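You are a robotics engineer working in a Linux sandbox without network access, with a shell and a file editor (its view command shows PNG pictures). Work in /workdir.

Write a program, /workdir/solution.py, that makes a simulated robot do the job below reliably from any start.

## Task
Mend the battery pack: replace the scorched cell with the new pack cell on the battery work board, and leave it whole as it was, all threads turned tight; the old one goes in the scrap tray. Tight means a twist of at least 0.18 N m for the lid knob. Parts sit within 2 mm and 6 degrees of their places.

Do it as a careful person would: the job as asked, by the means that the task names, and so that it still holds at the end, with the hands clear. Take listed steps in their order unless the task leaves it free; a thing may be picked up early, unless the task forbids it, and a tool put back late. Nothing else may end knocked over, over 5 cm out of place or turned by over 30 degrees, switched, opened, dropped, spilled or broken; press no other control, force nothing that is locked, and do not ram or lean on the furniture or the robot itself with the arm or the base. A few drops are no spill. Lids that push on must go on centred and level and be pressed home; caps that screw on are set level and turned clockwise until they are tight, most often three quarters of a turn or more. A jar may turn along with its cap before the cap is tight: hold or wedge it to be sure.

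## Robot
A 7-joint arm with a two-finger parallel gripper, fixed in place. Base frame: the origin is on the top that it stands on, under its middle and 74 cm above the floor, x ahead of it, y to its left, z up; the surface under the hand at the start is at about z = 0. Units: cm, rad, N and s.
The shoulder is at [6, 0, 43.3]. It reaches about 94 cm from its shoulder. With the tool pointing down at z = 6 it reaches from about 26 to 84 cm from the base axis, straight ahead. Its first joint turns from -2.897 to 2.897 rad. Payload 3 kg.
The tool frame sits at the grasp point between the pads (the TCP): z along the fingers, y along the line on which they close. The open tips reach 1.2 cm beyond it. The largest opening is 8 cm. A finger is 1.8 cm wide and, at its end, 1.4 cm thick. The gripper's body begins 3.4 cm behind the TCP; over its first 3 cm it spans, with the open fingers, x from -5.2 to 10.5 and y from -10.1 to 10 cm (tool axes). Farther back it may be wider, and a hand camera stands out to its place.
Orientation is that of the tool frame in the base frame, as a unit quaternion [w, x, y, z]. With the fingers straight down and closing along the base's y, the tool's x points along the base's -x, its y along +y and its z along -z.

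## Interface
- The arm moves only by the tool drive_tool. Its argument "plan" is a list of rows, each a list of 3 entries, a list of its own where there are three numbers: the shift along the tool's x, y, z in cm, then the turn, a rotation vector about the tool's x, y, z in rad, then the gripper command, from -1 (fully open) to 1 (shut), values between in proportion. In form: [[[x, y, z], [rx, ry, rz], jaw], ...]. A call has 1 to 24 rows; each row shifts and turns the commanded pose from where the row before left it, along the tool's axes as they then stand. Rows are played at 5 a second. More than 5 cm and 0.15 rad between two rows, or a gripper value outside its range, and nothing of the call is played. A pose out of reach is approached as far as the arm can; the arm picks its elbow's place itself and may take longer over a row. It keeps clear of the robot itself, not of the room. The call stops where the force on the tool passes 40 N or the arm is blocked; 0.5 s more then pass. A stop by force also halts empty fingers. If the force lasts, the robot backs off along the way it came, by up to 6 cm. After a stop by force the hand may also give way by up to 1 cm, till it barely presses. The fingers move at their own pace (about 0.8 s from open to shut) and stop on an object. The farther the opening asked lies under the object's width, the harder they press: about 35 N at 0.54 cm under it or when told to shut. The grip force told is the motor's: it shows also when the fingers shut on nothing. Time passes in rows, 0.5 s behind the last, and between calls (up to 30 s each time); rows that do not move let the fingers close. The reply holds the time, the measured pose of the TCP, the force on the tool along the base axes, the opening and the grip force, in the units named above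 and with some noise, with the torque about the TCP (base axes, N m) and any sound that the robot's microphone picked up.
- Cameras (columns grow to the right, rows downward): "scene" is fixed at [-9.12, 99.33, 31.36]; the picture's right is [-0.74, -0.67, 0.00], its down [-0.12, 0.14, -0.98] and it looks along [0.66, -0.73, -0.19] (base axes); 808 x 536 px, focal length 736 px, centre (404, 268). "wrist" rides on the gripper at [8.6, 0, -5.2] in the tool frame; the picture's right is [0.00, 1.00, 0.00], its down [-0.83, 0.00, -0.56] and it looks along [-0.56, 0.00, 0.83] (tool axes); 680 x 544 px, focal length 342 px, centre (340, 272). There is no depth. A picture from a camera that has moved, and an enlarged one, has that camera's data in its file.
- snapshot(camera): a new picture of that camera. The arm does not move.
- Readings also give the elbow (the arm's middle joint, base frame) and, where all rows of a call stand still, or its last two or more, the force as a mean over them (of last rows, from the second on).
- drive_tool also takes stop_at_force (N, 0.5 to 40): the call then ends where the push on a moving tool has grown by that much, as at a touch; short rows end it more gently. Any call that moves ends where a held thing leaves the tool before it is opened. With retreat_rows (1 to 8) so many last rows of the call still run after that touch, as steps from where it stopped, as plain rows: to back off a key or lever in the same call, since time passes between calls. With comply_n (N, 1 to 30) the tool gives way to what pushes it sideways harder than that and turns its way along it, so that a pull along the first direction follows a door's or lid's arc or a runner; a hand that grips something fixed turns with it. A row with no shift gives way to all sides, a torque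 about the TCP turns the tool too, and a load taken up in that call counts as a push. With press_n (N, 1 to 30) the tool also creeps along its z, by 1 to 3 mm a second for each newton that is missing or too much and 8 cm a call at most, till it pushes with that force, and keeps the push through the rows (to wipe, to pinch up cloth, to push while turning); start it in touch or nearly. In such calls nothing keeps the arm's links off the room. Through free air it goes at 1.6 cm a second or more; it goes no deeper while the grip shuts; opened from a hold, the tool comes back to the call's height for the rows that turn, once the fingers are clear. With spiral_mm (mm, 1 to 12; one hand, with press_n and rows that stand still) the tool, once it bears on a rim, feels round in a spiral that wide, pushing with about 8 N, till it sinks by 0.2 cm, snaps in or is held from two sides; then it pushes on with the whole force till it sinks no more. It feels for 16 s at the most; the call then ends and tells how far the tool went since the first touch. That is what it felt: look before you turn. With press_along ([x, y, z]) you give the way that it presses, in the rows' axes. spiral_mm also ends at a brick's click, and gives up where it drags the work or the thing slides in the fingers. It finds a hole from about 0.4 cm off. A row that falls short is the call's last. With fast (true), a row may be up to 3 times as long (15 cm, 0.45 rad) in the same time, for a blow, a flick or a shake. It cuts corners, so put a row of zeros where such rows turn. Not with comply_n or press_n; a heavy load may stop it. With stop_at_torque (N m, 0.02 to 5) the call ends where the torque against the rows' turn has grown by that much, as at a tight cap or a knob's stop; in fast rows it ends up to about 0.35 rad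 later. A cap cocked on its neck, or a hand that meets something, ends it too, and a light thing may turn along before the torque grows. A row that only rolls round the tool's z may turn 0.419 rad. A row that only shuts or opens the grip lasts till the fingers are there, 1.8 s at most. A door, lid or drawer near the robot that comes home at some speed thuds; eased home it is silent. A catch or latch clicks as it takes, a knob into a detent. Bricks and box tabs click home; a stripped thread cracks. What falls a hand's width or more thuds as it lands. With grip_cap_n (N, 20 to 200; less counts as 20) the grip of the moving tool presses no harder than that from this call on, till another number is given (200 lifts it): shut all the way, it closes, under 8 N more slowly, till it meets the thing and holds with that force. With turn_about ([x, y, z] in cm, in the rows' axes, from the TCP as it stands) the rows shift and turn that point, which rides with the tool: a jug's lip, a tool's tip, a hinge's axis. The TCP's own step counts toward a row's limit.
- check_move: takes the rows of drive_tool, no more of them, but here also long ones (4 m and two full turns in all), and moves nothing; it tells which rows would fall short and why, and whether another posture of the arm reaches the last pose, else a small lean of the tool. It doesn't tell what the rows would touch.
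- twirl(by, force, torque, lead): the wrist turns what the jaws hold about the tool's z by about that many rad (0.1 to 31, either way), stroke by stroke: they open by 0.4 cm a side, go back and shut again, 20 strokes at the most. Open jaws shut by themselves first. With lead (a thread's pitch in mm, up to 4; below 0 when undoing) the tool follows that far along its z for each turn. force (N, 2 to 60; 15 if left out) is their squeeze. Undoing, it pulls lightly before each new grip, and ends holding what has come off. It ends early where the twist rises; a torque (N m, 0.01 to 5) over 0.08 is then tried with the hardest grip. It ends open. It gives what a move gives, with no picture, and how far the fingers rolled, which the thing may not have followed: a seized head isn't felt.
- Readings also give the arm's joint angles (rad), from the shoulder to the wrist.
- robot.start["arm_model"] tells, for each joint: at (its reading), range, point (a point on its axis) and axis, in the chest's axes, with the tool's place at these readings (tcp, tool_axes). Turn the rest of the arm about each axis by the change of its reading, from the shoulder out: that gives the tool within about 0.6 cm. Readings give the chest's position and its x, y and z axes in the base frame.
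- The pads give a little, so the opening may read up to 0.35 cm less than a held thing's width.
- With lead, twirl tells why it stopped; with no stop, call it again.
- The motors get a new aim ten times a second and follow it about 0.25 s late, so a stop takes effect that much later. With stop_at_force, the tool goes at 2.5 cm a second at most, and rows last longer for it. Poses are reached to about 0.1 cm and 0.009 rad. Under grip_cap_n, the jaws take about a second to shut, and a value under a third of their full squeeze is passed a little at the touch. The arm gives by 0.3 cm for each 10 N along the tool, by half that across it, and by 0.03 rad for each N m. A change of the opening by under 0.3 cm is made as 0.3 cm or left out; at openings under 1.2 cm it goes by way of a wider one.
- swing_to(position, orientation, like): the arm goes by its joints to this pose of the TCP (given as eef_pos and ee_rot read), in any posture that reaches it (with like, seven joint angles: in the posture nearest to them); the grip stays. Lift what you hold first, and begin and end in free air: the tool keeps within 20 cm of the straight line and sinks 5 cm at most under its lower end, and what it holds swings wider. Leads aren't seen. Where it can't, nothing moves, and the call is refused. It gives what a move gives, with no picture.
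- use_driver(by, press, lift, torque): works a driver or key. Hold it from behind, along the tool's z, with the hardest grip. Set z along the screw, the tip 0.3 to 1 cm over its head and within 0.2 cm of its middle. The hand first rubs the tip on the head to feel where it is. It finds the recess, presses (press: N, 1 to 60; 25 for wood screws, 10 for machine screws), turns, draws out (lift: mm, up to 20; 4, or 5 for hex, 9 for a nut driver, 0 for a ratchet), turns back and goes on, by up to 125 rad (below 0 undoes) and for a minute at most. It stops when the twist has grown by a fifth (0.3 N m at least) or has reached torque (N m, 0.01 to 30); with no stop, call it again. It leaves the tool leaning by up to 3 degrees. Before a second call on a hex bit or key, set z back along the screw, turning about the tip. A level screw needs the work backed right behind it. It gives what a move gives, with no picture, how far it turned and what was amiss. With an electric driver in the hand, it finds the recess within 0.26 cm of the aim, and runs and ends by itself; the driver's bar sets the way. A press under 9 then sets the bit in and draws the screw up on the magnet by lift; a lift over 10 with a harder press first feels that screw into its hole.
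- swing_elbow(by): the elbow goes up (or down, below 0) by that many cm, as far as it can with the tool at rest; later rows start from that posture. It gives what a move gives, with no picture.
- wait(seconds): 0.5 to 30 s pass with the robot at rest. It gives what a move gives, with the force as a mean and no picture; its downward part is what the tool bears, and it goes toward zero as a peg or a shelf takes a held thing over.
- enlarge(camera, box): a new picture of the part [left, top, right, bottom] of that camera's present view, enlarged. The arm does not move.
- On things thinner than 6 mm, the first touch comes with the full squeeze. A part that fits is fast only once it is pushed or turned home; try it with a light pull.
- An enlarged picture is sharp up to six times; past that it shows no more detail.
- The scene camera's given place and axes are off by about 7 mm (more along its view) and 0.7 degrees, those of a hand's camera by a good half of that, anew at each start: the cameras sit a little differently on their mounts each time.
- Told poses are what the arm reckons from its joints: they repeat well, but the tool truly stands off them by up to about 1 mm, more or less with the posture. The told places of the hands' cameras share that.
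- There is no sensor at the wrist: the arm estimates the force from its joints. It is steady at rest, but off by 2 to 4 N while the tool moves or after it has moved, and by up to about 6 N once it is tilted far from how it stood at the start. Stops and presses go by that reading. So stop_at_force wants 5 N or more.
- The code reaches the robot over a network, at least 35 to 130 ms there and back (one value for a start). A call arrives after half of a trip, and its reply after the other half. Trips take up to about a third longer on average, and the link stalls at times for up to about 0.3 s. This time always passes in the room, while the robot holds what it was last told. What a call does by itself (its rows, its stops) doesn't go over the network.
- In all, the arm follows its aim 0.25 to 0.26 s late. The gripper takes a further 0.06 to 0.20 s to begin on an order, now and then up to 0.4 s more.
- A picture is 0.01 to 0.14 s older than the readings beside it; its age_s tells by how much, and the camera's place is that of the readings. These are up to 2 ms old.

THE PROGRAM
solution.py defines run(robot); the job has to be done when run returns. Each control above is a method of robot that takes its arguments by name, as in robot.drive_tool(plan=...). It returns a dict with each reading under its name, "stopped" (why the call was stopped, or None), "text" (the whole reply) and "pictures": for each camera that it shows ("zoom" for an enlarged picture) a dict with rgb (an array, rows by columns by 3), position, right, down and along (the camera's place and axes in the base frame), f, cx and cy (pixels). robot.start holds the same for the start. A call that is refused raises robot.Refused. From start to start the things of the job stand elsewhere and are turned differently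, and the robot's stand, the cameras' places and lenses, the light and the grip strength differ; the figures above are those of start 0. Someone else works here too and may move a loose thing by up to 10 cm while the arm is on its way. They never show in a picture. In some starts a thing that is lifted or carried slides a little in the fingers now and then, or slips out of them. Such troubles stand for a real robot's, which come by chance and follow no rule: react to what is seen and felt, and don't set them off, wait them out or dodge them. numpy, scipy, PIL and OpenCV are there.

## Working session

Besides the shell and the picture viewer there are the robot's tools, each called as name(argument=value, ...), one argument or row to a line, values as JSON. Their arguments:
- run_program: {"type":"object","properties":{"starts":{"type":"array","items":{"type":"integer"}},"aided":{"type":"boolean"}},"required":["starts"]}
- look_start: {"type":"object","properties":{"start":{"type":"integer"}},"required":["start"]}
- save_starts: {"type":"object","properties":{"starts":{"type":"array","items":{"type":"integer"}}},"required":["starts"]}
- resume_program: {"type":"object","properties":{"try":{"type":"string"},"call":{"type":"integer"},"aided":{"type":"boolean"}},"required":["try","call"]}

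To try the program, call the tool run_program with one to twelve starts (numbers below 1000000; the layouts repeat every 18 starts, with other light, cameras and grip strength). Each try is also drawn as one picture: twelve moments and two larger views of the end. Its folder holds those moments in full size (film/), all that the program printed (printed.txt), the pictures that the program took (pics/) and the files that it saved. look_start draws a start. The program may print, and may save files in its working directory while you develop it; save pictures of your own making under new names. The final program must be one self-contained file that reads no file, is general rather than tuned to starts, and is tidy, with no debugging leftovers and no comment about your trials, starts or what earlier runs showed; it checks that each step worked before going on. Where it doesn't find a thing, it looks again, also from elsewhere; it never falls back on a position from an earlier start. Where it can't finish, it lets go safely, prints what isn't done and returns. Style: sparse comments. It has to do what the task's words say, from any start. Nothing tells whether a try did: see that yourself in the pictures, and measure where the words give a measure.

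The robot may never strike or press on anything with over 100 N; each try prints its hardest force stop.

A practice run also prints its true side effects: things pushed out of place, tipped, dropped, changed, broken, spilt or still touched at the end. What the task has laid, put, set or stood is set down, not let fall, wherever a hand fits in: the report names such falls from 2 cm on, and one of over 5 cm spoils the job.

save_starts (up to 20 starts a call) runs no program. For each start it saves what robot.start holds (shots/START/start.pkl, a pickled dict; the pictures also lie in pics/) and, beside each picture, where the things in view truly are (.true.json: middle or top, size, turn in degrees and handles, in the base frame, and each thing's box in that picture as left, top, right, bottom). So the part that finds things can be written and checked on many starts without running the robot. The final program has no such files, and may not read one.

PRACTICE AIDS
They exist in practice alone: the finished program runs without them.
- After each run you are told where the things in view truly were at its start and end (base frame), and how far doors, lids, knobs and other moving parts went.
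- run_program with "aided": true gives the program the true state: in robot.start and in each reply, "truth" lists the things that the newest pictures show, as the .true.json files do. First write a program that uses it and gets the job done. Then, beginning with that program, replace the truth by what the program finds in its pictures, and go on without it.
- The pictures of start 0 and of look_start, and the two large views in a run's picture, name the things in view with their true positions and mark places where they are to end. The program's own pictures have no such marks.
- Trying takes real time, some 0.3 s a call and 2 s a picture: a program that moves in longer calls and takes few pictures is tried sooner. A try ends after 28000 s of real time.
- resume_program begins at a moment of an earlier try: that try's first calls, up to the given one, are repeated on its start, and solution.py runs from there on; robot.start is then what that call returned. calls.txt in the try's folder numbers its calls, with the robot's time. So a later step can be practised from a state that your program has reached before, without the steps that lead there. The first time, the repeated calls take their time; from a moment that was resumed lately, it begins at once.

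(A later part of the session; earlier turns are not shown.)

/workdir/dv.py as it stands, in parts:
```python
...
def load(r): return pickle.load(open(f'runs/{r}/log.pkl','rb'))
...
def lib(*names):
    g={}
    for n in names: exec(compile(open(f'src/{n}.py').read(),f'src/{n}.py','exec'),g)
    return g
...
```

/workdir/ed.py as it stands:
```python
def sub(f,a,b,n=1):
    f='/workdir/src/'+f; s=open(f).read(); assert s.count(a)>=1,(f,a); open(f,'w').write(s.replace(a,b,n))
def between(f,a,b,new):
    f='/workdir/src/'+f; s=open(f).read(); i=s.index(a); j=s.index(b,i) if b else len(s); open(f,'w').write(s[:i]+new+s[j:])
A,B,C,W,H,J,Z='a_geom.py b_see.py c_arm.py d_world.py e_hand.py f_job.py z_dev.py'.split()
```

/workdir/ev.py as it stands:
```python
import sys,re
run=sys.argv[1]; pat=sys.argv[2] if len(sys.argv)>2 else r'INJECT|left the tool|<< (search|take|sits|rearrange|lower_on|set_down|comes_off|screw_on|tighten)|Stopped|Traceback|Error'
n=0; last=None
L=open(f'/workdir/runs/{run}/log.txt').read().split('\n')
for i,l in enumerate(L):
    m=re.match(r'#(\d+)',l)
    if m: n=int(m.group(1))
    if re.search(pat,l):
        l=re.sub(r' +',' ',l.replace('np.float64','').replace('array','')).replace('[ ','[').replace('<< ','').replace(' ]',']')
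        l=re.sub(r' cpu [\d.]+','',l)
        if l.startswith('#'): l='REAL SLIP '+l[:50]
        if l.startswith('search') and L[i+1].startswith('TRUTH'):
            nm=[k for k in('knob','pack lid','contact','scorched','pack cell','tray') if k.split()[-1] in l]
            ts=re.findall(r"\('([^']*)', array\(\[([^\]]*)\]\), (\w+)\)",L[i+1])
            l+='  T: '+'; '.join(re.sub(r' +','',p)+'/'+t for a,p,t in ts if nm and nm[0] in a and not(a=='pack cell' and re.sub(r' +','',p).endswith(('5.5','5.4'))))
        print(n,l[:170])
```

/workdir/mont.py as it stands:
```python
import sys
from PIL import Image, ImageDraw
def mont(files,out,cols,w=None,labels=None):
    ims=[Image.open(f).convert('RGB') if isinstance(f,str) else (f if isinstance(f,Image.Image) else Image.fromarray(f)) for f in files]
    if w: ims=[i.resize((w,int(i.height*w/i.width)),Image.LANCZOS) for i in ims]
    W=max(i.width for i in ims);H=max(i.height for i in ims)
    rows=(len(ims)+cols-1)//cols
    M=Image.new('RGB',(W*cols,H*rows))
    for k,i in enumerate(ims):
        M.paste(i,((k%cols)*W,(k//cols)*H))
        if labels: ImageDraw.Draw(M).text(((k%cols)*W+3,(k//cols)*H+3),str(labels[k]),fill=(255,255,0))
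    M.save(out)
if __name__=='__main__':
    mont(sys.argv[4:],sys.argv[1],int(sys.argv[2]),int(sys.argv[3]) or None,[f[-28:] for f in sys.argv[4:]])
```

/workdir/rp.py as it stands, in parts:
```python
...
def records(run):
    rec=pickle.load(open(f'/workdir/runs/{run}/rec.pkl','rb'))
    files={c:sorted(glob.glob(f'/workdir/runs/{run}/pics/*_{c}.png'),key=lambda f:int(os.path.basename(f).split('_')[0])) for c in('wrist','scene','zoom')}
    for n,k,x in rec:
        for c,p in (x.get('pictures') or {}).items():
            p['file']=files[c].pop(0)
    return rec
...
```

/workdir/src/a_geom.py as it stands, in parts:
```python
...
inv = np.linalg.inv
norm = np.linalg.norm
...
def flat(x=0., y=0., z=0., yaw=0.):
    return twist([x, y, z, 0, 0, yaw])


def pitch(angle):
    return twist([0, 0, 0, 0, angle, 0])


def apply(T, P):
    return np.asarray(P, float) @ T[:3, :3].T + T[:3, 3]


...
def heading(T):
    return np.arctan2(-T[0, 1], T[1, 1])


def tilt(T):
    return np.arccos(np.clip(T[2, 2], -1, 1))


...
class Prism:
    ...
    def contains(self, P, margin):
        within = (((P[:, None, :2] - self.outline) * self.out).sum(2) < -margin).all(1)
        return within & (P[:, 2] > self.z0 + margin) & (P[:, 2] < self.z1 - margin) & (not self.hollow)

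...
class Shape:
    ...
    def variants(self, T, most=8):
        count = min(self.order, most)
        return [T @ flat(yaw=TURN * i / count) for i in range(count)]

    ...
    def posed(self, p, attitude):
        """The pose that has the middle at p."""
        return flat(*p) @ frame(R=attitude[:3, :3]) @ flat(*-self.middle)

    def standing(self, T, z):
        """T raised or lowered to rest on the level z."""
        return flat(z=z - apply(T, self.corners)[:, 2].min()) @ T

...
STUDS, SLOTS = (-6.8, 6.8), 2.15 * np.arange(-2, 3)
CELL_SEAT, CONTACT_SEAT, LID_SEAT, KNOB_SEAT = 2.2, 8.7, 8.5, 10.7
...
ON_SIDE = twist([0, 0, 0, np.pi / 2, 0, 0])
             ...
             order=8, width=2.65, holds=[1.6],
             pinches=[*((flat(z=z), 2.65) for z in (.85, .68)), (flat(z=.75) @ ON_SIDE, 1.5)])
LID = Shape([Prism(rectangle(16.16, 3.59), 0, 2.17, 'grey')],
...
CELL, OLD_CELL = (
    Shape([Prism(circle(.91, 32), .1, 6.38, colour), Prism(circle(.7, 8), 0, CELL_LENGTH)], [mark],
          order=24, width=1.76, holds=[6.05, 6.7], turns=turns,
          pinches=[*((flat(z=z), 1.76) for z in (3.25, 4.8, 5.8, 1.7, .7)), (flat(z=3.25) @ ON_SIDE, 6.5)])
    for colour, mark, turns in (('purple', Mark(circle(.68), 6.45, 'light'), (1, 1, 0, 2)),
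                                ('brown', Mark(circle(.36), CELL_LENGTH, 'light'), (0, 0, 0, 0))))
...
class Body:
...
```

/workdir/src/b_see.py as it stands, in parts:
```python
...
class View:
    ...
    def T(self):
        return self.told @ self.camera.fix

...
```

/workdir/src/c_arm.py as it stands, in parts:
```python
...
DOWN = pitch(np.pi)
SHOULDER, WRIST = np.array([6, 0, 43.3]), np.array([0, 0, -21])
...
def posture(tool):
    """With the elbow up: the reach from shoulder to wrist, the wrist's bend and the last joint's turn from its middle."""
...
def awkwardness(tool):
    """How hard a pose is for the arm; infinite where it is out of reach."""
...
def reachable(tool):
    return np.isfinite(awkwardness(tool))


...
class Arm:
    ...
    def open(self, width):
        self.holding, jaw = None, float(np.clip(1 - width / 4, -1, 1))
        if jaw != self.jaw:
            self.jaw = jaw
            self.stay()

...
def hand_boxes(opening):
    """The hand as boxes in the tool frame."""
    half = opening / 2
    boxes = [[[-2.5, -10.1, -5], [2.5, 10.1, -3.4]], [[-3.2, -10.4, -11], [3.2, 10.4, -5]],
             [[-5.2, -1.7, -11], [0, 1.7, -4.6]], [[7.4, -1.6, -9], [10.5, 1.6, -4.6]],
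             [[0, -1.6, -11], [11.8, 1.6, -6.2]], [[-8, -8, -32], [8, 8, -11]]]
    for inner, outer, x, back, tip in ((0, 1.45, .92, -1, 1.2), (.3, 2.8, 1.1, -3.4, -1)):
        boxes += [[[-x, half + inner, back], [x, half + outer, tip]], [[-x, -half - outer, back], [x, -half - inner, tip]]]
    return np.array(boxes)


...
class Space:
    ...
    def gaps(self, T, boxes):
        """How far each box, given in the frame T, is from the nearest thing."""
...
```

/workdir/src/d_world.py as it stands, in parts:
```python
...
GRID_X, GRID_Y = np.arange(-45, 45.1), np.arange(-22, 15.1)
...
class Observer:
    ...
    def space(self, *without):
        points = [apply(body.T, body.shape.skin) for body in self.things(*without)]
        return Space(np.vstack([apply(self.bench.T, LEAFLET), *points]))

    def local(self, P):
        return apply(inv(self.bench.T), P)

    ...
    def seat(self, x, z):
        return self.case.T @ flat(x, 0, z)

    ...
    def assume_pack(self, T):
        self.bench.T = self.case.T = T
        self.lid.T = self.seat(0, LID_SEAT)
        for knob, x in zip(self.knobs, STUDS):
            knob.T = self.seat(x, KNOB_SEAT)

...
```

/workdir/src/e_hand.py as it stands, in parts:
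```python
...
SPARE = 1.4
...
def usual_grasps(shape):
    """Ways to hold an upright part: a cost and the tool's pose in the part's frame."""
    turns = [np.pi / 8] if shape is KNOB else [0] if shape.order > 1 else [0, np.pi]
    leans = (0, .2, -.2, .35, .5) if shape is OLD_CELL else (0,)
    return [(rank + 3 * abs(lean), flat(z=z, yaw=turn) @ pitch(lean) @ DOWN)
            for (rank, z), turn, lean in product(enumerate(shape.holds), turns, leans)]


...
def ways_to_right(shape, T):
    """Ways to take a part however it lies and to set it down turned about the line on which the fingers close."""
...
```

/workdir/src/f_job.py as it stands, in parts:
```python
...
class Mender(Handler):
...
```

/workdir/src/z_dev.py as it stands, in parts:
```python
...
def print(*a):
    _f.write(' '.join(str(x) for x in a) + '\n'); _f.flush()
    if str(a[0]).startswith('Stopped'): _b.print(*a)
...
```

```bash
cd /workdir; cat > t24.py <<'E'
from rp import *
np.set_printoptions(suppress=True,precision=2,linewidth=200)
import pickle
from scipy.spatial.transform import Rotation
g=lib('a_geom','b_see','c_arm')
rec=records('018_start0')
import re
log=open('runs/018_start0/log.txt').read()
print([l for l in log.split('\n') if l.startswith('CAM')])
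for i in (284,286):
    n,k,x=rec[i]
    w,xx,y,z=x['ee_rot'];T=g['frame'](x['eef_pos'],Rotation.from_quat([xx,y,z,w]).as_matrix())
    print(i,T,g['lowest'](T,g['hand_boxes'](3.08)),x['joint angles'],x['elbow']); print(x['text'][:900] if i==286 else '')
print(np.array([r[0]+r[1] for r in rec[286][1]['plan']]))
print(rec[285][2]['pictures']['wrist']['file'])
for t in rec[285][2].get('truth',[]): print(t)
E
python3 t24.py
```

```text
['CAM [-0.007  0.35   0.29  -0.007 -0.016 -0.004] [1.286 1.348 1.396] [42.992 38.723  0.   ] [  20.59    0.77    1.4  -179.88    0.  ] [-23.12  -2.57   1.4  178.22   0.  ]']
284 [[-0.    1.   -0.01 63.93]
 [ 0.7   0.01  0.71 44.16]
 [ 0.71 -0.01 -0.7   5.2 ]
 [ 0.    0.    0.    1.  ]] [ 5.75  6.38  4.73 13.68  9.55  7.21  3.68  3.71  5.1   5.13] [0.428, 1.115, 0.199, 1.435, 1.237, 0.541, 0.97] [34.4, 14.7, 50.0]

286 [[ 0.    1.   -0.01 63.9 ]
 [ 0.71  0.    0.71 45.54]
 [ 0.71 -0.01 -0.71  3.7 ]
 [ 0.    0.    0.    1.  ]] [ 4.28  4.91  3.27 12.17  8.08  5.78  2.18  2.21  3.6   3.64] [0.454, 1.173, 0.195, 1.367, 1.223, 0.532, 0.997] [34.31, 15.59, 48.1]
time: 464.6
eef_pos: [63.9, 45.54, 3.7]
ee_rot: [-0.273, 0.653, 0.654, 0.268]
force: [-1.2, 3.5, 0.4]
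ft_torque: [-0.19, -0.14, -0.03]
grip_width: 3.08
grip_force: 0.1
joint angles: [0.454, 1.173, 0.195, 1.367, 1.223, 0.532, 0.997]
elbow: [34.31, 15.59, 48.1]
joints allow a turn about the tool's z of: [1.047, -5.76]
chest position: [0.0, -0.01, 43.3]
chest axes: [[1.0, 0.0, 0.0], [0.0, 1.0, 0.0], [0.0, 0.0, 1.0]]
stops so far: 1, the hardest at 40 N
stopped in row 7: the force on the tool passed its limit at 40 N (the readings are from after the stop); the commanded pose is now the measured one
[[-0.    0.    0.15 -0.   -0.    0.  ]
 [-0.01  0.01  0.34 -0.   -0.    0.  ]
 [-0.01  0.    0.49 -0.   -0.    0.  ]
 [-0.01  0.    0.49 -0.   -0.    0.  ]
 [-0.01  0.01  0.49 -0.   -0.    0.  ]
 [-0.01  0.    0.34 -0.   -0.    0.  ]
 [-0.    0.    0.15 -0.   -0.    0.  ]
 [-0.    0.    0.15 -0.   -0.    0.  ]
 [-0.    0.    0.35 -0.   -0.    0.  ]
 [-0.    0.    0.5  -0.   -0.    0.  ]
 [-0.    0.    0.5  -0.   -0.    0.  ]
 [-0.    0.    0.5  -0.   -0.    0.  ]
 [-0.01  0.    0.35 -0.   -0.    0.  ]
 [ 0.    0.    0.15 -0.   -0.    0.  ]]
/workdir/runs/018_start0/pics/326_wrist.png
{'name': 'pack cell', 'centre': [47.3, 38.8, 5.5], 'size': [1.8, 1.8, 6.5], 'yaw': 180.0, 'tilt': 0, 'foot_top_z': [2.2, 8.7]}
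{'name': 'pack cell', 'centre': [45.1, 38.8, 5.5], 'size': [1.8, 1.8, 6.5], 'yaw': -180.0, 'tilt': 0, 'foot_top_z': [2.2, 8.7]}
{'name': 'pack cell', 'centre': [43.0, 38.8, 5.5], 'size': [1.8, 1.8, 6.5], 'yaw': -180.0, 'tilt': 0, 'foot_top_z': [2.2, 8.7]}
{'name': 'pack cell', 'centre': [64.0, 49.7, 0.9], 'size': [1.8, 1.8, 6.5], 'yaw': 0.0, 'tilt': 90, 'foot_top_z': [-0.2, 2.0]}
{'name': 'pack cell', 'centre': [38.7, 38.8, 5.5], 'size': [1.8, 1.8, 6.5], 'yaw': 180.0, 'tilt': 0, 'foot_top_z': [2.2, 8.7]}
{'name': 'pack lid', 'centre': [45.9, 57.7, 1.1], 'size': [16.2, 3.6, 2.2], 'yaw': -180.0, 'tilt': 0, 'foot_top_z': [0.0, 2.2]}
{'name': 'lid knob', 'centre': [55.0, 49.7, 0.8], 'size': [2.8, 2.8, 1.5], 'yaw': -90.0, 'tilt': 0, 'foot_top_z': [0.0, 1.5]}
{'name': 'lid knob', 'centre': [34.0, 51.7, 0.8], 'size': [2.8, 2.8, 1.5], 'yaw': -90.0, 'tilt': 0, 'foot_top_z': [0.0, 1.5]}
{'name': 'scorched cell', 'centre': [22.1, 37.8, 5.1], 'size': [1.8, 1.8, 6.5], 'yaw': -169.0, 'tilt': 0, 'foot_top_z': [1.8, 8.3]}
{'name': 'scrap', 'top': [22.5, 38.0, 1.8], 'size': [11.4, 8.4], 'yaw': 180.0}
{'name': 'cell case', 'centre': [43.0, 38.8, 6.4], 'size': [18.0, 6.4, 9.9], 'yaw': 180.0, 'tilt': 0, 'foot_top_z': [1.4, 11.3]}
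{'name': 'battery work board', 'centre': [43.0, 33.8, 1.6], 'size': [58.0, 20.0, 3.2], 'yaw': -180.0, 'tilt': 0, 'foot_top_z': [0.0, 3.2]}
{'name': 'battery pack leaflet', 'centre': [46.7, 11.2, 13.3], 'size': [42.0, 19.3, 26.5], 'yaw': 176.0, 'tilt': 0, 'foot_top_z': [0.0, 26.5]}
{'name': 'scrap tray', 'centre': [22.5, 38.0, 2.5], 'size': [12.0, 9.0, 2.2], 'yaw': 180.0, 'tilt': 0, 'foot_top_z': [1.4, 3.6]}
{'name': 'grey work t-shirt', 'centre': [108.3, 42.8, 4.4], 'corners': [[93.5, 49.3, 0.7], [98.2, 34.4, 0.2], [115.8, 36.5, 6.1], [115.4, 51.8, 0.3]], 'top_z': 14.4, 'own_corners': [[107.5, 52.2, 0.3], [110.1, 41.8, 0.2], [95.4, 50.9, 1.2], [114.2, 49.7, 0.1]], 'lies_open': 0.12, 'neck': [105.1, 31.8, 0.5]}
```

```bash
cd /workdir; grep -n "INJECT\|<< search\|<< rearrange\|TRUTH" runs/018_start0/log.txt | cut -c1-420 | tail -12; grep CAM runs/018_start0/log.txt; cat t22.py
```

```text
1178:<< rearrange first lid knob False [ -8.56  -4.01   1.4  -52.84   0.  ] cpu 0.5
1199:<< search first lid knob  [-8.55 -4.01  1.4  -7.64  0.  ] cpu 9.7
1200:TRUTH [('pack cell', array([-4.3, -0.1,  5.5]), 0), ('pack cell', array([-2.1, -0.1,  5.5]), 0), ('pack cell', array([-0. , -0.1,  5.5]), 0), ('pack cell', array([ 2.2, -0.2,  5.5]), 0), ('pack cell', array([ 4.3, -0.2,  5.5]), 0), ('pack lid', array([-0.1, -0.2,  9.6]), 0), ('lid knob', array([-8.6, -4.1,  2.2]), 0), ('lid knob', array([  9. , -13. ,   0.8]), 0), ('scorched cell', array([20.9,  0.9,  5.1]), 0),
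1212:<< rearrange first lid knob False [-8.55 -4.01  1.4  -7.64  0.  ] cpu 0.5
1234:<< search first lid knob  [-8.58 -4.01  1.4  -7.71  0.  ] cpu 9.6
1235:TRUTH [('pack cell', array([-4.3, -0.1,  5.5]), 0), ('pack cell', array([-2.1, -0.1,  5.5]), 0), ('pack cell', array([-0. , -0.1,  5.5]), 0), ('pack cell', array([ 2.2, -0.2,  5.5]), 0), ('pack cell', array([ 4.3, -0.2,  5.5]), 0), ('pack lid', array([-0.1, -0.2,  9.6]), 0), ('lid knob', array([-8.6, -4.1,  2.2]), 0), ('lid knob', array([  9. , -13. ,   0.8]), 0), ('scorched cell', array([20.9,  0.9,  5.1]), 0),
1248:<< rearrange first lid knob False [-8.58 -4.01  1.4  -7.71  0.  ] cpu 0.5
1270:<< search first lid knob  [-8.56 -4.01  1.4  -7.93  0.  ] cpu 9.6
1271:TRUTH [('pack cell', array([-4.3, -0.1,  5.5]), 0), ('pack cell', array([-2.1, -0.1,  5.5]), 0), ('pack cell', array([-0. , -0.1,  5.5]), 0), ('pack cell', array([ 2.2, -0.2,  5.5]), 0), ('pack cell', array([ 4.3, -0.2,  5.5]), 0), ('pack lid', array([-0.1, -0.2,  9.6]), 0), ('lid knob', array([-8.6, -4.1,  2.2]), 0), ('lid knob', array([  9. , -13. ,   0.8]), 0), ('scorched cell', array([20.9,  0.9,  5.1]), 0),
1283:<< rearrange first lid knob False [-8.56 -4.01  1.4  -7.93  0.  ] cpu 0.5
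1305:<< search first lid knob  [ -8.56  -4.     1.4  -52.61   0.  ] cpu 9.9
1306:TRUTH [('pack cell', array([-4.3, -0.1,  5.5]), 0), ('pack cell', array([-2.1, -0.1,  5.5]), 0), ('pack cell', array([-0. , -0.1,  5.5]), 0), ('pack cell', array([ 2.2, -0.2,  5.5]), 0), ('pack cell', array([ 4.3, -0.2,  5.5]), 0), ('pack lid', array([-0.1, -0.2,  9.6]), 0), ('lid knob', array([-8.6, -4.1,  2.2]), 0), ('lid knob', array([  9. , -13. ,   0.8]), 0), ('scorched cell', array([20.9,  0.9,  5.1]), 0),
CAM [-0.007  0.35   0.29  -0.007 -0.016 -0.004] [1.286 1.348 1.396] [42.992 38.723  0.   ] [  20.59    0.77    1.4  -179.88    0.  ] [-23.12  -2.57   1.4  178.22   0.  ]
from bm import *
for sh,T in ((LID,ON_SIDE@ON_SIDE),(CONTACT,pitch(.07)@ON_SIDE@ON_SIDE),(KNOB,ON_SIDE@ON_SIDE),(KNOB,ON_SIDE@flat(yaw=.3)),(CELL,ON_SIDE@flat(yaw=.3)),(KNOB,pitch(.63)@flat(yaw=.2)),(KNOB,pitch(2.27)@flat(yaw=.2)),(LID,ON_SIDE)):
    t=time.time(); w=ways_to_right(sh,T); print(len(w),[(round(x.cost,1),x.turns,len(x.path)) for x in w[:10]],round(time.time()-t,1))
    if w[0].path:
        P=w[0].path; print([ (p[:3,3].round(1).tolist(),round(180-np.degrees(tilt(p))),round(lowest(p,hand_boxes(3)).min(),2)) for p in P[::6]]); st=[untwist(inv(a)@b) for a,b in zip(P,P[1:])]; print(max(norm(s[:3]) for s in st),max(norm(s[3:]) for s in st))
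```

```bash
cd /workdir; cat > world.py <<'E'
"""offline worlds from the saved starts"""
import pickle,json,glob,numpy as np,time
from dv import lib
g=lib('a_geom','b_see','c_arm','d_world','e_hand','f_job'); globals().update(g)
np.set_printoptions(suppress=True,precision=2,linewidth=200)
class R:
    class Refused(Exception): pass
def world(k,stage='lid_on'):
    r=R(); r.start=pickle.load(open(f'/workdir/shots/{k}/start.pkl','rb'))
    tr=[t for f in glob.glob(f'/workdir/shots/{k}/**/*.true.json',recursive=True) for t in (lambda d: d if isinstance(d,list) else d.get('things',d))(json.load(open(f)))]
    by={t['name']:t for t in tr}
    j=Mender(r); c=by.get('cell case') or by['pack lid']; b=by['battery work board']
    d=np.array(b['centre'][:2])-c['centre'][:2]; yaw=np.radians(b['yaw'])
    if np.array([-np.sin(yaw),np.cos(yaw)])@d<0: yaw+=np.pi
    j.assume_pack(flat(*c['centre'][:2],0,yaw))
    j.contact.T=j.seat(0,CONTACT_SEAT); j.cells=[Body(CELL,j.seat(x,CELL_SEAT)) for x in SLOTS]
    t=by.get('scrap tray'); j.tray.T=flat(*t['centre'][:2],t['foot_top_z'][0],np.radians(t['yaw'])) if t else j.seat(21,1.4)
    x,y=np.meshgrid(GRID_X,GRID_Y); j.ground=np.where((np.abs(x)<29)&(np.abs(y-5)<10),1.4,0.); j.ground[(np.abs(x)<11)&(np.abs(y)<5)]=np.nan; j.ground[np.hypot(x+17,y)<3]=np.nan
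    return j
if __name__=='__main__':
    for k in range(18):
        j=world(k); print(k,j.bench.T[:2,3],round(np.degrees(heading(j.bench.T))),'shoulder at',j.local(SHOULDER)[:2],'tray',j.local(j.tray.T[:3,3]))
E
python3 world.py
cat > t25.py <<'E'
from world import *
j=world(0); b=j.knobs[0]; b.T=j.bench.T@flat(-8.55,-4.0,1.4,-.13); j.knobs[1].T=j.bench.T@flat(9,-13,0)
ways=ways_to_right(b.shape,b.T); sp=j.space(); out=[]
for w in ways:
    tool=b.T@w.grasp; gaps=sp.gaps(tool,hand_boxes(w.width+SPARE)); out.append((gaps.min(),gaps.argmin(),awkwardness(tool),(inv(j.bench.T)@tool)[:3,2].round(2).tolist(),w.turns))
for o in sorted(out,key=first,reverse=True)[:20]: print(o)
E
python3 t25.py
```

```text
0 [43.  38.8] -180 shoulder at [37.  38.8] tray [20.5  0.8  1.4]
1 [64.2  9.4] 45 shoulder at [-47.8   34.51] tray [21.  -0.   1.4]
2 [67.7 12.9] 45 shoulder at [-52.75  34.51] tray [21.  -0.   1.4]
3 [ 62.  -23.8] 0 shoulder at [-56.   23.8] tray [21.   0.   1.4]
(np.float64(0.14010904066162097), np.int64(6), inf, [0.09, 0.7, -0.7], 1)
(np.float64(0.0301663916786002), np.int64(7), inf, [0.06, 0.49, -0.87], 0)
(np.float64(0.0301663916786002), np.int64(7), inf, [0.06, 0.49, -0.87], 1)
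(np.float64(0.02559979910054877), np.int64(6), inf, [0.09, 0.7, -0.7], 0)
(np.float64(0.0), np.int64(0), np.float64(0.06503095919625623), [0.0, 0.0, -1.0], 0)
(np.float64(0.0), np.int64(1), np.float64(0.152917472112243), [0.0, 0.0, -1.0], 0)
(np.float64(0.0), np.int64(1), inf, [0.0, 0.0, -1.0], 0)
(np.float64(0.0), np.int64(0), np.float64(0.18076364217759885), [0.0, 0.0, -1.0], 0)
(np.float64(0.0), np.int64(0), np.float64(0.08359507257316016), [0.0, 0.0, -1.0], 0)
(np.float64(0.0), np.int64(1), np.float64(0.02343751947280654), [0.0, 0.0, -1.0], 0)
(np.float64(0.0), np.int64(1), np.float64(0.0002909828765380113), [0.0, 0.0, -1.0], 0)
(np.float64(0.0), np.int64(0), np.float64(0.014155462784354571), [0.0, 0.0, -1.0], 0)
(np.float64(0.0), np.int64(0), np.float64(0.06541277108886752), [0.0, 0.0, -1.0], 0)
(np.float64(0.0), np.int64(1), np.float64(0.15299195255317288), [0.0, 0.0, -1.0], 0)
(np.float64(0.0), np.int64(1), inf, [0.0, 0.0, -1.0], 0)
(np.float64(0.0), np.int64(0), np.float64(0.18158481300821713), [0.0, 0.0, -1.0], 0)
(np.float64(0.0), np.int64(0), np.float64(0.08403097732572146), [0.0, 0.0, -1.0], 0)
(np.float64(0.0), np.int64(1), np.float64(0.023467010732965112), [0.0, 0.0, -1.0], 0)
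(np.float64(0.0), np.int64(1), np.float64(0.0002702993289588568), [0.0, 0.0, -1.0], 0)
(np.float64(0.0), np.int64(0), np.float64(0.014386183564709581), [0.0, 0.0, -1.0], 0)Traceback (most recent call last):
  File "/workdir/world.py", line 22, in <module>
    j=world(k); print(k,j.bench.T[:2,3],round(np.degrees(heading(j.bench.T))),'shoulder at',j.local(SHOULDER)[:2],'tray',j.local(j.tray.T[:3,3]))
  File "/workdir/world.py", line 12, in world
    j=Mender(r); c=by.get('cell case') or by['pack lid']; b=by['battery work board']
                                                            ~~^^^^^^^^^^^^^^^^^^^^^^
KeyError: 'battery work board'
```

```bash
cd /workdir; python3 - <<'E'
import re
s=open('world.py').read()
s=s.replace("""    by={t['name']:t for t in tr}
""","""    by={t['name']:t for t in tr}
    if 'battery work board' not in by or 'cell case' not in by:
        for d in sorted(glob.glob(f'/workdir/runs/01*_start{k}')+glob.glob(f'/workdir/runs/01*_start{k+18}')):
            for n,kk,x in pickle.load(open(d+'/rec.pkl','rb'))[:30]:
                for t in x.get('truth') or (): by.setdefault(t['name'],t)
""")
open('world.py','w').write(s)
E
python3 world.py
cat > t25.py <<'E'
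from world import *
for k in range(18):
  j=world(k); o=[]
  for side in (-1,1):
    for cam_up,lean in ((1,.79),(1,.65),(0,.39),(0,.52)):
        tool=j.bench.T@flat(0,4.5*side,2.5,-side*np.pi/2)@pitch(-lean)@flat(yaw=np.pi*(1-cam_up))@DOWN@flat(yaw=np.pi)
        assert (inv(j.bench.T)@tool)[1,2]*side<0 and (tool[2,0]>0)==cam_up
        o.append('%s %3.0f %4.1f %4.1f'%('ok' if reachable(tool) else '--',*posture(tool)))
  print('%2d'%k,' | '.join(o))
E
python3 t25.py; for r in runs/01[0-5]*; do grep -l "left the tool" $r/log.txt; done 2>/dev/null
```

```text
0 [43.  38.8] -180 shoulder at [37.  38.8] tray [20.5  0.8  1.4]
1 [64.2  9.4] 45 shoulder at [-47.8   34.51] tray [20.44  0.78  1.4 ]
2 [67.7 12.9] 45 shoulder at [-52.75  34.51] tray [21.  -0.   1.4]
3 [ 62.  -23.8] 0 shoulder at [-56.   23.8] tray [21.   0.   1.4]
4 [64.2  9.4] 45 shoulder at [-47.8   34.51] tray [20.44  0.78  1.4 ]
5 [64.2  9.4] 45 shoulder at [-47.8   34.51] tray [20.44  0.78  1.4 ]
6 [53.6 19.9] 45 shoulder at [-47.73  19.59] tray [21.  -0.   1.4]
7 [53.6 20. ] 45 shoulder at [-47.8   19.52] tray [20.44  0.78  1.4 ]
8 [71.3 16.4] 45 shoulder at [-57.77  34.58] tray [20.51  0.85  1.4 ]
9 [60.7 20. ] 45 shoulder at [-52.82  24.54] tray [20.44  0.78  1.4 ]
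10 [64.2 16.4] 45 shoulder at [-52.75  29.56] tray [21.  -0.   1.4]
11 [64.2 16.4] 45 shoulder at [-52.75  29.56] tray [21.  -0.   1.4]
12 [64.2  9.4] 45 shoulder at [-47.8   34.51] tray [20.44  0.78  1.4 ]
13 [60.7 19.9] 45 shoulder at [-52.75  24.61] tray [20.51  0.85  1.4 ]
14 [57.1  9.4] 45 shoulder at [-42.78  29.49] tray [21.   0.   1.4]
15 [ 42.  -33.8] 0 shoulder at [-36.   33.8] tray [16.4  1.4  1.4]
16 [60.7  5.8] 45 shoulder at [-42.78  34.58] tray [20.51  0.85  1.4 ]
17 [64.2  9.4] 45 shoulder at [-47.8   34.51] tray [20.44  0.78  1.4 ]
 0 ok  66  1.4 -0.4 | ok  63  1.2 -0.4 | --  58  0.8  2.7 | --  61  1.0  2.7 | ok  48  0.7 -1.0 | ok  49  0.5 -1.1 | --  51  0.2  2.0 | ok  50  0.4  2.0
 1 ok  68  1.4 -1.3 | ok  66  1.2 -1.3 | ok  62  0.9  1.8 | ok  64  1.1  1.9 | ok  53  0.7 -0.4 | ok  53  0.6 -0.3 | --  54  0.3  3.1 | --  54  0.4  2.9
 2 --  71  1.6 -1.4 | ok  69  1.3 -1.4 | ok  65  1.0  1.7 | ok  67  1.1  1.8 | ok  56  0.7 -0.3 | ok  56  0.6 -0.2 | --  56  0.4 -2.9 | --  56  0.5  3.1
 3 ok  67  1.3 -1.4 | ok  65  1.1 -1.4 | ok  62  0.8  1.7 | ok  63  1.0  1.7 | ok  56  0.8 -0.3 | ok  56  0.7 -0.2 | --  55  0.4 -3.0 | --  56  0.5  3.1
 4 ok  68  1.4 -1.3 | ok  66  1.2 -1.3 | ok  62  0.9  1.8 | ok  64  1.1  1.9 | ok  53  0.7 -0.4 | ok  53  0.6 -0.3 | --  54  0.3  3.1 | --  54  0.4  2.9
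 5 ok  68  1.4 -1.3 | ok  66  1.2 -1.3 | ok  62  0.9  1.8 | ok  64  1.1  1.9 | ok  53  0.7 -0.4 | ok  53  0.6 -0.3 | --  54  0.3  3.1 | --  54  0.4  2.9
 6 ok  59  1.1 -1.2 | ok  57  0.9 -1.2 | ok  53  0.6  1.8 | ok  55  0.8  1.9 | ok  50  0.8 -0.5 | ok  49  0.6 -0.4 | --  49  0.4  2.9 | --  49  0.5  2.8
 7 ok  59  1.1 -1.2 | ok  57  0.9 -1.2 | ok  53  0.6  1.8 | ok  55  0.8  1.9 | ok  50  0.8 -0.5 | ok  49  0.6 -0.4 | --  49  0.4  2.9 | --  49  0.5  2.8
 8 --  75  1.7 -1.5 | --  73  1.6 -1.5 | ok  69  1.1  1.7 | --  71  1.3  1.7 | ok  60  0.7 -0.1 | ok  60  0.6 -0.0 | --  59  0.4 -2.8 | --  60  0.5 -3.0
 9 ok  65  1.3 -1.3 | ok  63  1.1 -1.3 | ok  60  0.8  1.7 | ok  61  0.9  1.8 | ok  54  0.8 -0.3 | ok  54  0.6 -0.3 | --  53  0.4 -3.1 | --  54  0.5  3.0
10 ok  68  1.4 -1.3 | ok  66  1.2 -1.3 | ok  62  0.9  1.7 | ok  64  1.0  1.8 | ok  55  0.7 -0.3 | ok  55  0.6 -0.2 | --  55  0.4 -3.1 | --  55  0.5  3.0
11 ok  68  1.4 -1.3 | ok  66  1.2 -1.3 | ok  62  0.9  1.7 | ok  64  1.0  1.8 | ok  55  0.7 -0.3 | ok  55  0.6 -0.2 | --  55  0.4 -3.1 | --  55  0.5  3.0
12 ok  68  1.4 -1.3 | ok  66  1.2 -1.3 | ok  62  0.9  1.8 | ok  64  1.1  1.9 | ok  53  0.7 -0.4 | ok  53  0.6 -0.3 | --  54  0.3  3.1 | --  54  0.4  2.9
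13 ok  65  1.3 -1.3 | ok  63  1.1 -1.3 | ok  60  0.8  1.7 | ok  61  0.9  1.8 | ok  54  0.8 -0.3 | ok  54  0.6 -0.3 | --  53  0.4 -3.1 | --  54  0.5  3.0
14 ok  62  1.2 -1.2 | ok  59  1.1 -1.2 | ok  55  0.7  1.9 | ok  57  0.9  1.9 | ok  48  0.7 -0.6 | ok  48  0.6 -0.5 | --  50  0.3  2.8 | ok  49  0.4  2.7
15 ok  61  1.3 -1.1 | ok  59  1.1 -1.1 | ok  54  0.7  2.0 | ok  56  0.9  2.0 | ok  45  0.7 -0.7 | ok  46  0.6 -0.6 | --  48  0.3  2.6 | ok  47  0.4  2.6
16 ok  65  1.3 -1.2 | ok  63  1.2 -1.2 | ok  59  0.8  1.9 | ok  61  1.0  1.9 | ok  50  0.7 -0.5 | ok  50  0.6 -0.4 | --  52  0.3  2.8 | --  51  0.4  2.8
17 ok  68  1.4 -1.3 | ok  66  1.2 -1.3 | ok  62  0.9  1.8 | ok  64  1.1  1.9 | ok  53  0.7 -0.4 | ok  53  0.6 -0.3 | --  54  0.3  3.1 | --  54  0.4  2.9
runs/012_start5/log.txt
runs/013_start35/log.txt
runs/015_start13/log.txt
```

```bash
cd /workdir; cat > t25.py <<'E'
from world import *
j=world(0); b=j.knobs[0]; b.T=j.bench.T@flat(-8.55,-4.0,1.4,-.13); j.knobs[1].T=j.bench.T@flat(9,-13,0)
ways=ways_to_right(b.shape,b.T); sp=j.space(); out=[]
for w in ways:
    tool=b.T@w.grasp; gaps=sp.gaps(tool,hand_boxes(w.width+SPARE)); L=inv(j.bench.T)@tool
    if L[1,2]>.3 and L[2,0]>0: print(gaps,awkwardness(tool),L[:3,2],L[:3,3],w.turns)
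E
python3 t25.py; for r in 012_start5 013_start35 015_start13; do python3 ev.py $r | cut -c1-260| head -8; done
```

```text
[1.69 1.68 3.   0.18 0.66 3.   0.72 0.   1.6  1.6 ] 0.19075883381062064 [ 0.39  0.3  -0.87] [-8.65 -4.08  3.18] 0
[2.22 2.11 3.   0.   0.89 3.   0.03 0.46 1.64 1.63] 0.010496006729096622 [ 0.06  0.49 -0.87] [-8.57 -4.13  3.18] 0
[0.   0.   3.   1.62 0.5  2.7  0.   0.52 0.   1.64] 0.061127741056453806 [-0.3   0.39 -0.87] [-8.47 -4.1   3.18] 0
[0.53 1.16 2.27 0.94 2.18 3.   0.54 0.   1.44 1.44] inf [ 0.56  0.43 -0.7 ] [-8.56 -4.01  3.11] 0
[2.65 3.   2.66 1.   2.5  3.   0.03 0.22 1.49 1.48] inf [ 0.09  0.7  -0.7 ] [-8.55 -4.02  3.11] 0
[0.   0.   2.66 1.02 1.76 2.9  0.   0.24 0.   1.49] 0.0766886209093579 [-0.43  0.56 -0.7 ] [-8.54 -4.01  3.11] 0
[0.53 1.18 2.45 0.97 2.43 3.   0.72 0.   1.56 1.56] inf [ 0.56  0.43 -0.7 ] [-8.84 -4.23  3.11] 1
[2.9  3.   2.65 1.17 2.75 3.   0.14 0.35 1.65 1.62] inf [ 0.09  0.7  -0.7 ] [-8.6  -4.37  3.11] 1
[0.   0.   2.65 0.96 1.97 3.   0.   0.42 0.   1.65] 0.07534930591598998 [-0.43  0.56 -0.7 ] [-8.32 -4.29  3.11] 1
17 search scrap tray [20.55 0.78 1.4 0.04 0.]  T: 20.4,0.8,2.5/0
20 search new cell [-9.9 -6.9 0. -44.96 0.]  T: -9.9,-7.,3.3/0
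52 comes_off first lid knob True [-6.76 0.07 11.64 -27.6 0.01]
61 set_down first lid knob True [-1.87 -12.95 0. -89.46 0.]
97 comes_off second lid knob True [6.88 -0.03 11.65 -75.23 0.01]
106 set_down second lid knob True [6.16 -9.87 0. -134.67 0.]
116 take lid True [-0.07 -0.01 8.5 -0.6 0.]
124 set_down lid True [-15.85 -18.07 0. 0.35 0.]
18 search scrap tray [20.56 0.76 1.4 -0.27 0.]  T: 20.5,0.7,2.5/0
21 search new cell [-17.68 -2.36 1.4 -134.9 0.]  T: -17.7,-2.6,4.7/0
32 take new cell True [-17.66 -2.6 7.9 44.03 180.]
41 set_down new cell True [-25.03 -2.14 2.31 -90.1 90.]
41 rearrange new cell True [-25.03 -2.14 2.31 -90.1 90.]
62 take new cell True [-25.06 -2.11 2.31 -90.84 90.]
71 set_down new cell True [-25.03 4.26 2.31 90.07 90.]
71 rearrange new cell True [-25.03 4.26 2.31 90.07 90.]
22 search scrap tray [20.57 0.79 1.4 -0.24 0.]  T: 20.5,0.8,2.5/0
27 search new cell [-24.63 3.4 1.4 141.12 0.]  T: -24.6,3.4,4.7/0
59 comes_off first lid knob True [-6.97 0.01 11.58 -71.21 0.09]
60 INJECT first lid knob off at [-8.1 -5.8 14.2] 0.0
77 search first lid knob [-7.68 -8.33 1.47 -62.87 180.]  T: -7.7,-8.3,0.8/180; 6.8,0.1,11.4/0
113 comes_off second lid knob True [6.83 -0.01 11.66 -72.7 0.02]
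124 set_down second lid knob True [7.03 -11.11 0. 179.35 0.]
140 take lid True [-0.02 -0.02 8.5 -0.05 0.]
```

```bash
cd /workdir; cp -r src old/src_018; python3 - <<'E'
from ed import *
sub(C,"[[-5.2, -1.7, -11], [0, 1.7, -4.6]]","[[-5.2, -6, -11], [0, 6, -4.6]]")
sub(A,"for z in (.85, .68))","for z in (.85, .68, 1.3))")
E
cat > t26.py <<'E'
from world import *
import sys
def feasible(j,b,cache={}):
    sp=j.space(b)
    if tilt(b.T)<.35:
        for cost,grasp in usual_grasps(b.shape):
            if any(np.isfinite(sp.cost(T@grasp,b.shape.width+SPARE)) for T in b.shape.variants(b.T,24)): return 'o'
    key=(id(b.shape),tuple(b.T[2,:3].round(2)))
    if key not in cache: cache[key]=ways_to_right(b.shape,b.T)
    sp=j.space()
    for w in cache[key]:
        if np.isfinite(sp.cost(b.T@w.grasp,w.width+SPARE)): return str(w.turns)
    return '#'
def rest(j,b,x,y,att):
    T=b.shape.posed([x,y,0],att); T=j.bench.T@b.shape.standing(T,1.4 if y>-5 else 0)
    P=apply(inv(T),j.space(b).points)
    P=P[norm(P-b.shape.middle,axis=1)<b.shape.radius]
    if any(p.contains(P,.1).any() for p in b.shape.prisms) or (abs(x)<9 and abs(y)<3.2): return None
    return T
kind=sys.argv[1]
for k in map(int,sys.argv[2].split(',')):
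    j=world(k); j.knobs[1].T=j.bench.T@flat(20,-15,0)
    if kind=='knob': b=j.knobs[0]; atts={'up':flat(yaw=.2),'inv':pitch(np.pi)@flat(yaw=.2),'tilt':flat(yaw=1)@pitch(.63)}
    else:
        j.knobs[0].T=j.bench.T@flat(25,-15,0); j.lid.T=j.bench.T@flat(-25,-18,0)
        if kind=='lid': b=j.lid; atts={'up':flat(),'inv':pitch(np.pi),'side':ON_SIDE}
        elif kind=='pcb': b=j.contact; atts={'up':flat(),'inv':pitch(np.pi)}
        else: j.contact.T=j.bench.T@flat(5,-19,0); b=j.new; atts={'up':flat(),'along':pitch(np.pi/2),'45':flat(yaw=.8)@pitch(np.pi/2)}
    print('layout',k,list(atts))
    for y in (9,8,7,6,5.5,5,4.5,4,2,0,-2,-4,-4.5,-5.2,-6,-7,-8,-9):
        row=[]
        for att in atts.values():
            s=''
            for x in np.arange(-16,16.1,2):
                T=rest(j,b,x,y,att)
                if T is None: s+=' '; continue
                b.T=T; s+=feasible(j,b)
            row.append(s)
        print('%4.1f'%y,' | '.join(row))
E
time python3 t26.py knob 1 & python3 t26.py knob 0 > v/o0.txt; wait; cat v/o0.txt
```

```text
layout 1 ['up', 'inv', 'tilt']
 9.0 oooo#########0ooo | 1222#########2211 | 0############0000
 8.0 oooo#########0ooo | 1122##########111 | #############1000
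 7.0 oooo#########000o | 1122##########22# | #############0###
 6.0 ooo0#########00   | 1112##########2   | ################ 
 5.5 oo01#########00   | 111###########2   | ###############  
 5.0 oo01##     ##0#   | 111###     ###2   | 1##############  
 4.5 oo0###     ##0#   | 111###     ###2   | 1#####     ##0#  
 4.0 o00##       #0#   | 111#         #2   | 1####      ####  
 2.0  00           #   |  1#           #   |  1#           #  
 0.0  o0           #   |  1#           #   |  ##           #  
-2.0  00           #   |  11           #   |  #0           #  
-4.0 o000#       ##0   | 1111         #1   | 0#01         ##  
-4.5 ooo00#     0##0   | 11111#     ##2#   | 00001#     ####  
-5.2                   |                   |                  
-6.0                   |                   |                  
-7.0 oooo000000000000# | 11111111#11#1##2# | #################
-8.0 oooooo0000000ooo# | 1111111111111112# | 0000111111111####
-9.0 oooooooooooooooo0 | 1111111111111122# | 000000000000000##
layout 0 ['up', 'inv', 'tilt']
 9.0 0000##########000 | 122##########2222 | 0############0000
 8.0 oooo#########000# | 11##############1 | #############1000
 7.0 oooo#########000# | 1122##########22# | #############0###
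 6.0 ooo0##########0   | 111###########2   | ################ 
 5.5 oo01##########0   | 111###########2   | ###############  
 5.0 oo01##     ##00   | 111###     ###2   | ###############  
 4.5 oo0###     ##00   | 111###     ###2   | ######     ##0#  
 4.0 o00##       #00   | 111#         #2   | #####      ####  
 2.0  00           0   |  11           #   |  ##           #  
 0.0  o0           #   |  11           #   |  ##           #  
-2.0  00           0   |  11           #   |  #0           #  
-4.0 oo00#       000   | 2111         #1   | 0#01         ##  
-4.5 ooo00#     0000   | 2111##     ##21   | 0000##     ####  
-5.2                   |                   |                  
-6.0                   |                   |                  
-7.0 ooo0#000000000000 | 222##111#11#11#11 | #################
-8.0 ooo0000000000oooo | 2222#111111111111 | 0000111##11111111
-9.0 oooo00000000ooooo | 11111111111111111 | 00000000000000000
real	1m59.263s
user	1m43.418s
sys	0m13.830s
```

```bash
cd /workdir; sed -n '/^def on_ground/,$p' src/b_see.py; grep -n "INJECT contact" -A0 runs/018*/log.txt; cat bm.py | head -50
```

```text
def on_ground(body, slack=1.):
    """An entry for fit that lets a thing slide and turn as it could where it rests."""
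    axis = body.T[:3, 2]
    rolls = body.shape is KNOB and abs(axis[2]) < .1
    turns = body.shape.order < 9 or abs(axis[2]) < .9
    return body, slack * np.array([1, 1, 0, .3 * rolls, 0, .3 * turns]), flat(*body.middle, np.arctan2(axis[1], axis[0]))


class Patches:
    """The patches of a shape's colours in a view, at half size, leaving out what the known things explain."""

    def __init__(self, view, shape, known):
        rgb, valid = view.rgb, view.clear()[::2, ::2] > 0
        mask = cv2.GaussianBlur(np.max([share(rgb, colour) for colour in shape.colours], 0), (0, 0), 2)[::2, ::2] > .45
        mask = ndimage.binary_fill_holes(ndimage.binary_opening(mask) if shape is LID else mask)
        for body in known:
            free = cv2.dilate(view.silhouette(body, 2), np.ones((5, 5))) == 0
            if body.shape.colours & shape.colours:
                valid &= free
            elif body.shape is not BENCH:
                valid &= free | mask
        self.view, self.valid = view, valid.astype(np.uint8)
        _, self.labels, stats, self.centres = cv2.connectedComponentsWithStats((mask & valid).astype(np.uint8))
        self.areas = np.r_[0, stats[1:, cv2.CC_STAT_AREA]]
        self.support = np.where(cv2.dilate(np.float32(self.labels > 0), np.ones((7, 7))) > 0, 1, self.valid * -1.)

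    def compare(self, body):
        """The areas shared and covered by the body's silhouette and the patches it meets, and their offset."""
        drawn = self.view.silhouette(body, 2) & self.valid
        counts = np.bincount(self.labels[drawn > 0], minlength=len(self.areas))
        areas, shared = self.areas * (counts > .1 * np.minimum(self.areas, counts.sum())), counts[1:].sum()
        if not areas.any():
            return 0, counts.sum(), None
        moments = cv2.moments(drawn)
        offset = areas @ self.centres / areas.sum() - np.array([moments['m10'], moments['m01']]) / moments['m00']
        return shared, max(areas.sum(), shared) + counts[0], 2 * offset


def whereabouts(patches, shape, level, allowed):
    """Points on things of the shape's colour, likeliest first, each with the view that shows it."""
    found = []
    for own in patches:
        view = own.view
        for label in np.flatnonzero(own.areas > 10):
            uv = 2 * own.centres[label]
            ground = level(view.on_level(uv, BOARD_TOP + 1)[0])
            heights = ground + np.arange(1, 12 - ground, .5)
            P = np.vstack([view.on_level(uv, z) for z in heights])
            support = sum(sample(np.float32(other.support), other.view.project(P) / 2) for other in patches) - .03 * heights
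            p = P[support.argmax()]
            area = own.areas[label] * (2 * norm(p - view.T[:3, 3]) / view.f) ** 2
            size = area / np.prod(np.ptp(shape.corners, axis=0)) ** (2 / 3)
            if allowed(p) and .15 < size < 5:
                found.append((support.max() + min(size, 1), p, view))
    points = []
    for _, p, view in sorted(found, key=first, reverse=True):
        if all(norm(p - other) > 1.5 for other, _ in points):
            points.append((p, view))
    return points


def overlay(patches, body, height_slack, rounds=3):
    """Shifts a body till its silhouettes lie on the patches; gives how well they agreed in the last round."""
    patches = sorted(patches, key=lambda own: norm(own.view.project(body.middle) - own.view.centre) / 40
                     + norm(own.view.T[:3, 3] - body.middle))[:3]
    for _ in range(rounds):
        results = [own.compare(body) for own in patches]
        rows, offsets = [np.diag([.5, .5, 1 / height_slack])], [np.zeros(3)]
        for own, (_, _, offset) in zip(patches, results):
            if offset is not None:
                uv = own.view.project(body.middle + np.r_[np.zeros((1, 3)), .1 * np.eye(3)])
                rows.append(10 * (uv[1:] - uv[0]).T)
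                offsets.append(offset)
        agreement = sum(r[0] for r in results) / max(sum(r[1] for r in results), 1)
        if agreement < .08:
            break
        body.T = flat(*np.linalg.lstsq(np.vstack(rows), np.concatenate(offsets), rcond=None)[0]) @ body.T
    return agreement


def attitudes(shape):
    """Ways for a loose thing to rest and to lean, leaving out those that differ only by being upside down."""
    yaws = [flat(yaw=yaw) for yaw in np.arange(0, np.pi, min(.9 / shape.radius, .4))]
    if shape.order > 1:
        return ([np.eye(4), *(yaw @ pitch(np.pi / 2) for yaw in yaws)],
                [yaw @ pitch(angle) for yaw in yaws for angle in (np.pi / 2, -1.1, 1.1, -.6, .6)] + [np.eye(4)])
    rests = [np.eye(4), ON_SIDE, pitch(np.pi / 2), pitch(np.pi / 2) @ ON_SIDE][:4 if shape is LID else 1]
    leans = [pitch(angle) @ roll for angle in (0, -.3, .3, -.65, .65, -1, 1) for roll in (np.eye(4), ON_SIDE)]
    return tuple([yaw @ T for yaw in yaws for T in group] for group in (rests, leans * (shape is not TRAY)))


def match_bench(view, around=None, step=.5):
    """The likeliest pose of the work board in one view, and its score."""
    rgb, clear = view.rgb, view.clear()
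    reach = 130 if around is None else 40
    origin = np.zeros(2) if around is None else around[:2, 3]
    grid = np.arange(-reach, reach + .01, step)
    layers = {}
    for colour, z, bias in (('cool', BOARD_TOP, .5), ('orange', 2.4, 0), ('red', KNOB_SEAT + 1.1, 0)):
        image = cv2.GaussianBlur((share(rgb, colour) - bias) * clear, (0, 0), 1)
        layers[colour] = cv2.GaussianBlur(view.plan(image, flat(*origin, z), grid, grid), (0, 0), .4 / step)
    x, y = np.meshgrid(*[np.arange(-36, 36.01, step)] * 2)
    best = (-np.inf, None)
    yaws = np.arange(0, TURN, .05) if around is None else heading(around) + np.arange(-.1, .11, .01)
    for yaw in yaws:
        a, b = x * np.cos(yaw) + y * np.sin(yaw), y * np.cos(yaw) - x * np.sin(yaw)
        board = (np.abs(a) < 29) & (np.abs(b - 5) < 10)
        border = (np.abs(a) < 33) & (b > -9) & (b < 14) & ~board
        knobs = np.hypot(np.abs(a) - STUDS[1], b)
        masks = {'cool': [(board, 1.5), (border, -1.5)],
                 'orange': [(np.hypot(a + 17, b) < 1.6, .7), ((np.abs(a) < 5) & (np.abs(np.abs(b) - 3.7) < .5), .7)],
                 'red': [(knobs < 1.2, 1.), ((np.abs(a) < 4) & (np.abs(b) < 1.2), -1.)]}
        score = sum(cv2.filter2D(layers[colour], -1, sum(w * m / m.sum() for m, w in parts).astype(np.float32),
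                                 borderType=cv2.BORDER_CONSTANT) for colour, parts in masks.items())
        i, j = np.unravel_index(score.argmax(), score.shape)
        if score[i, j] > best[0]:
            best = (score[i, j], flat(origin[0] + grid[j], origin[1] + grid[i], 0, yaw))
    return best


def balance(view, bench):
    """Sets the camera's gains by the work board's colour."""
    xs, ys = np.arange(-27, 27.1), np.arange(5, 14.1)
    T = bench @ flat(z=BOARD_TOP)
    patch = view.plan(view.raw.astype(np.float32), T, xs, ys)
    patch = patch[(view.plan(view.clear(), T, xs, ys) > .99) & (share(patch, 'cool') > .3)]
    if len(patch) > 30:
        view.camera.gain = (BOARD_RGB / np.median(patch, 0)).astype(np.float32)
runs/018_start1/log.txt:242:INJECT contact board off at [-17.1 -10.8  14.2] 0.0
--
runs/018_start14/log.txt:529:INJECT contact board back at [-13.3  -9.6  14.2] 0.0
--
runs/018_start2/log.txt:522:INJECT contact board back at [-0.2  0.1 15.1] 0.0
--
runs/018_start8/log.txt:482:INJECT contact board back at [ 0.   0.1 14.3] 0.0
"""offline benchmark of recognise / measure"""
import sys,pickle,time
from rp import *
from dv import overlay as overlay_
g=lib('a_geom','b_see','c_arm','d_world','e_hand','f_job'); globals().update({k:v for k,v in g.items() if not k.startswith('__')})
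NAMES=dict(KNOB='lid knob',LID='pack lid',CONTACT='contact board',CELL='pack cell',OLD_CELL='scorched cell',TRAY='scrap tray')
def cases():
    out=[]
    for f in ('v/cap_a.pkl','v/cap_b.pkl','v/cap_c.pkl'):
        if os.path.exists(f): out+=pickle.load(open(f,'rb'))
    return out
class R:
    class Refused(Exception): pass
    start=dict(ee_rot=[0,0,1,0],eef_pos=[40,0,30],grip_width=8)
def setup(c):
    o=Mender(R); o.arm.camera.fix,o.arm.camera.gain=c['fix'],c['gain']
    for n,T in c['T'].items(): getattr(o,n).T=T
    for k,T in zip(o.knobs,c['knobs']): k.T=T
    o.cells=[Body(CELL,T) for T in c['cells']]; o.slot=c['slot']
    o.held=next((b for b in (o.lid,o.contact,o.new,o.old,*o.knobs) if b.name==c['held']),None)
    views=[View(dict(p,rgb=np.array(Image.open(p['file']).convert('RGB'))),o.arm.camera,op) for p,op in c['views']]
    return o,views
def truths(o,c):
    ts=[t for t in c['truth'] if t['name']==NAMES[c['shape']]]
    sh=g[c['shape']]
    known=[b for b in o.things() if b.shape is sh and b.name!=c.get('name')]
    return [t for t in ts if all(norm(b.middle-t['centre'])>.8 for b in known)]
def desc(o,sh,T): return 'none' if T is None else f"{o.local(apply(T,sh.middle)).round(1)} {round(np.degrees(tilt(T)))}"
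def judge(o,c,T):
    sh=g[c['shape']]; ts=truths(o,c)
    if T is None: return ('MISS' if ts else 'ok  '),ts
    if not ts: return 'FALSE',ts
    m=apply(T,sh.middle); t=min(ts,key=lambda t:norm(t['centre']-m)); tl=np.degrees(tilt(T))
    da=min(abs(tl-t['tilt']),abs(180-tl-t['tilt']) if sh.order>8 else 999)
    return ('BAD ' if norm(m-t['centre'])>.35 or da>10 else 'ok  '),[t]
if __name__=='__main__':
    for i,c in enumerate(cases()):
        if c['kind']!=sys.argv[1] or c['shape']=='TRAY': continue
        o,_=setup(dict(c,views=[])); sh=g[c['shape']]
        v,ts=judge(o,c,c['found'])
        if c['kind']=='meas' and c['ok'] and v=='ok  ': continue
        if c['kind']=='rec' and c['last'] is None and v=='ok  ': continue
        print(i,c['run'][4:],c['n'],c['shape'],v,c.get('ok',''),'last',desc(o,sh,c['last']),'found',desc(o,sh,c['found']),'true',[(o.local(t['centre']).round(1).tolist(),t['tilt']) for t in ts])
```

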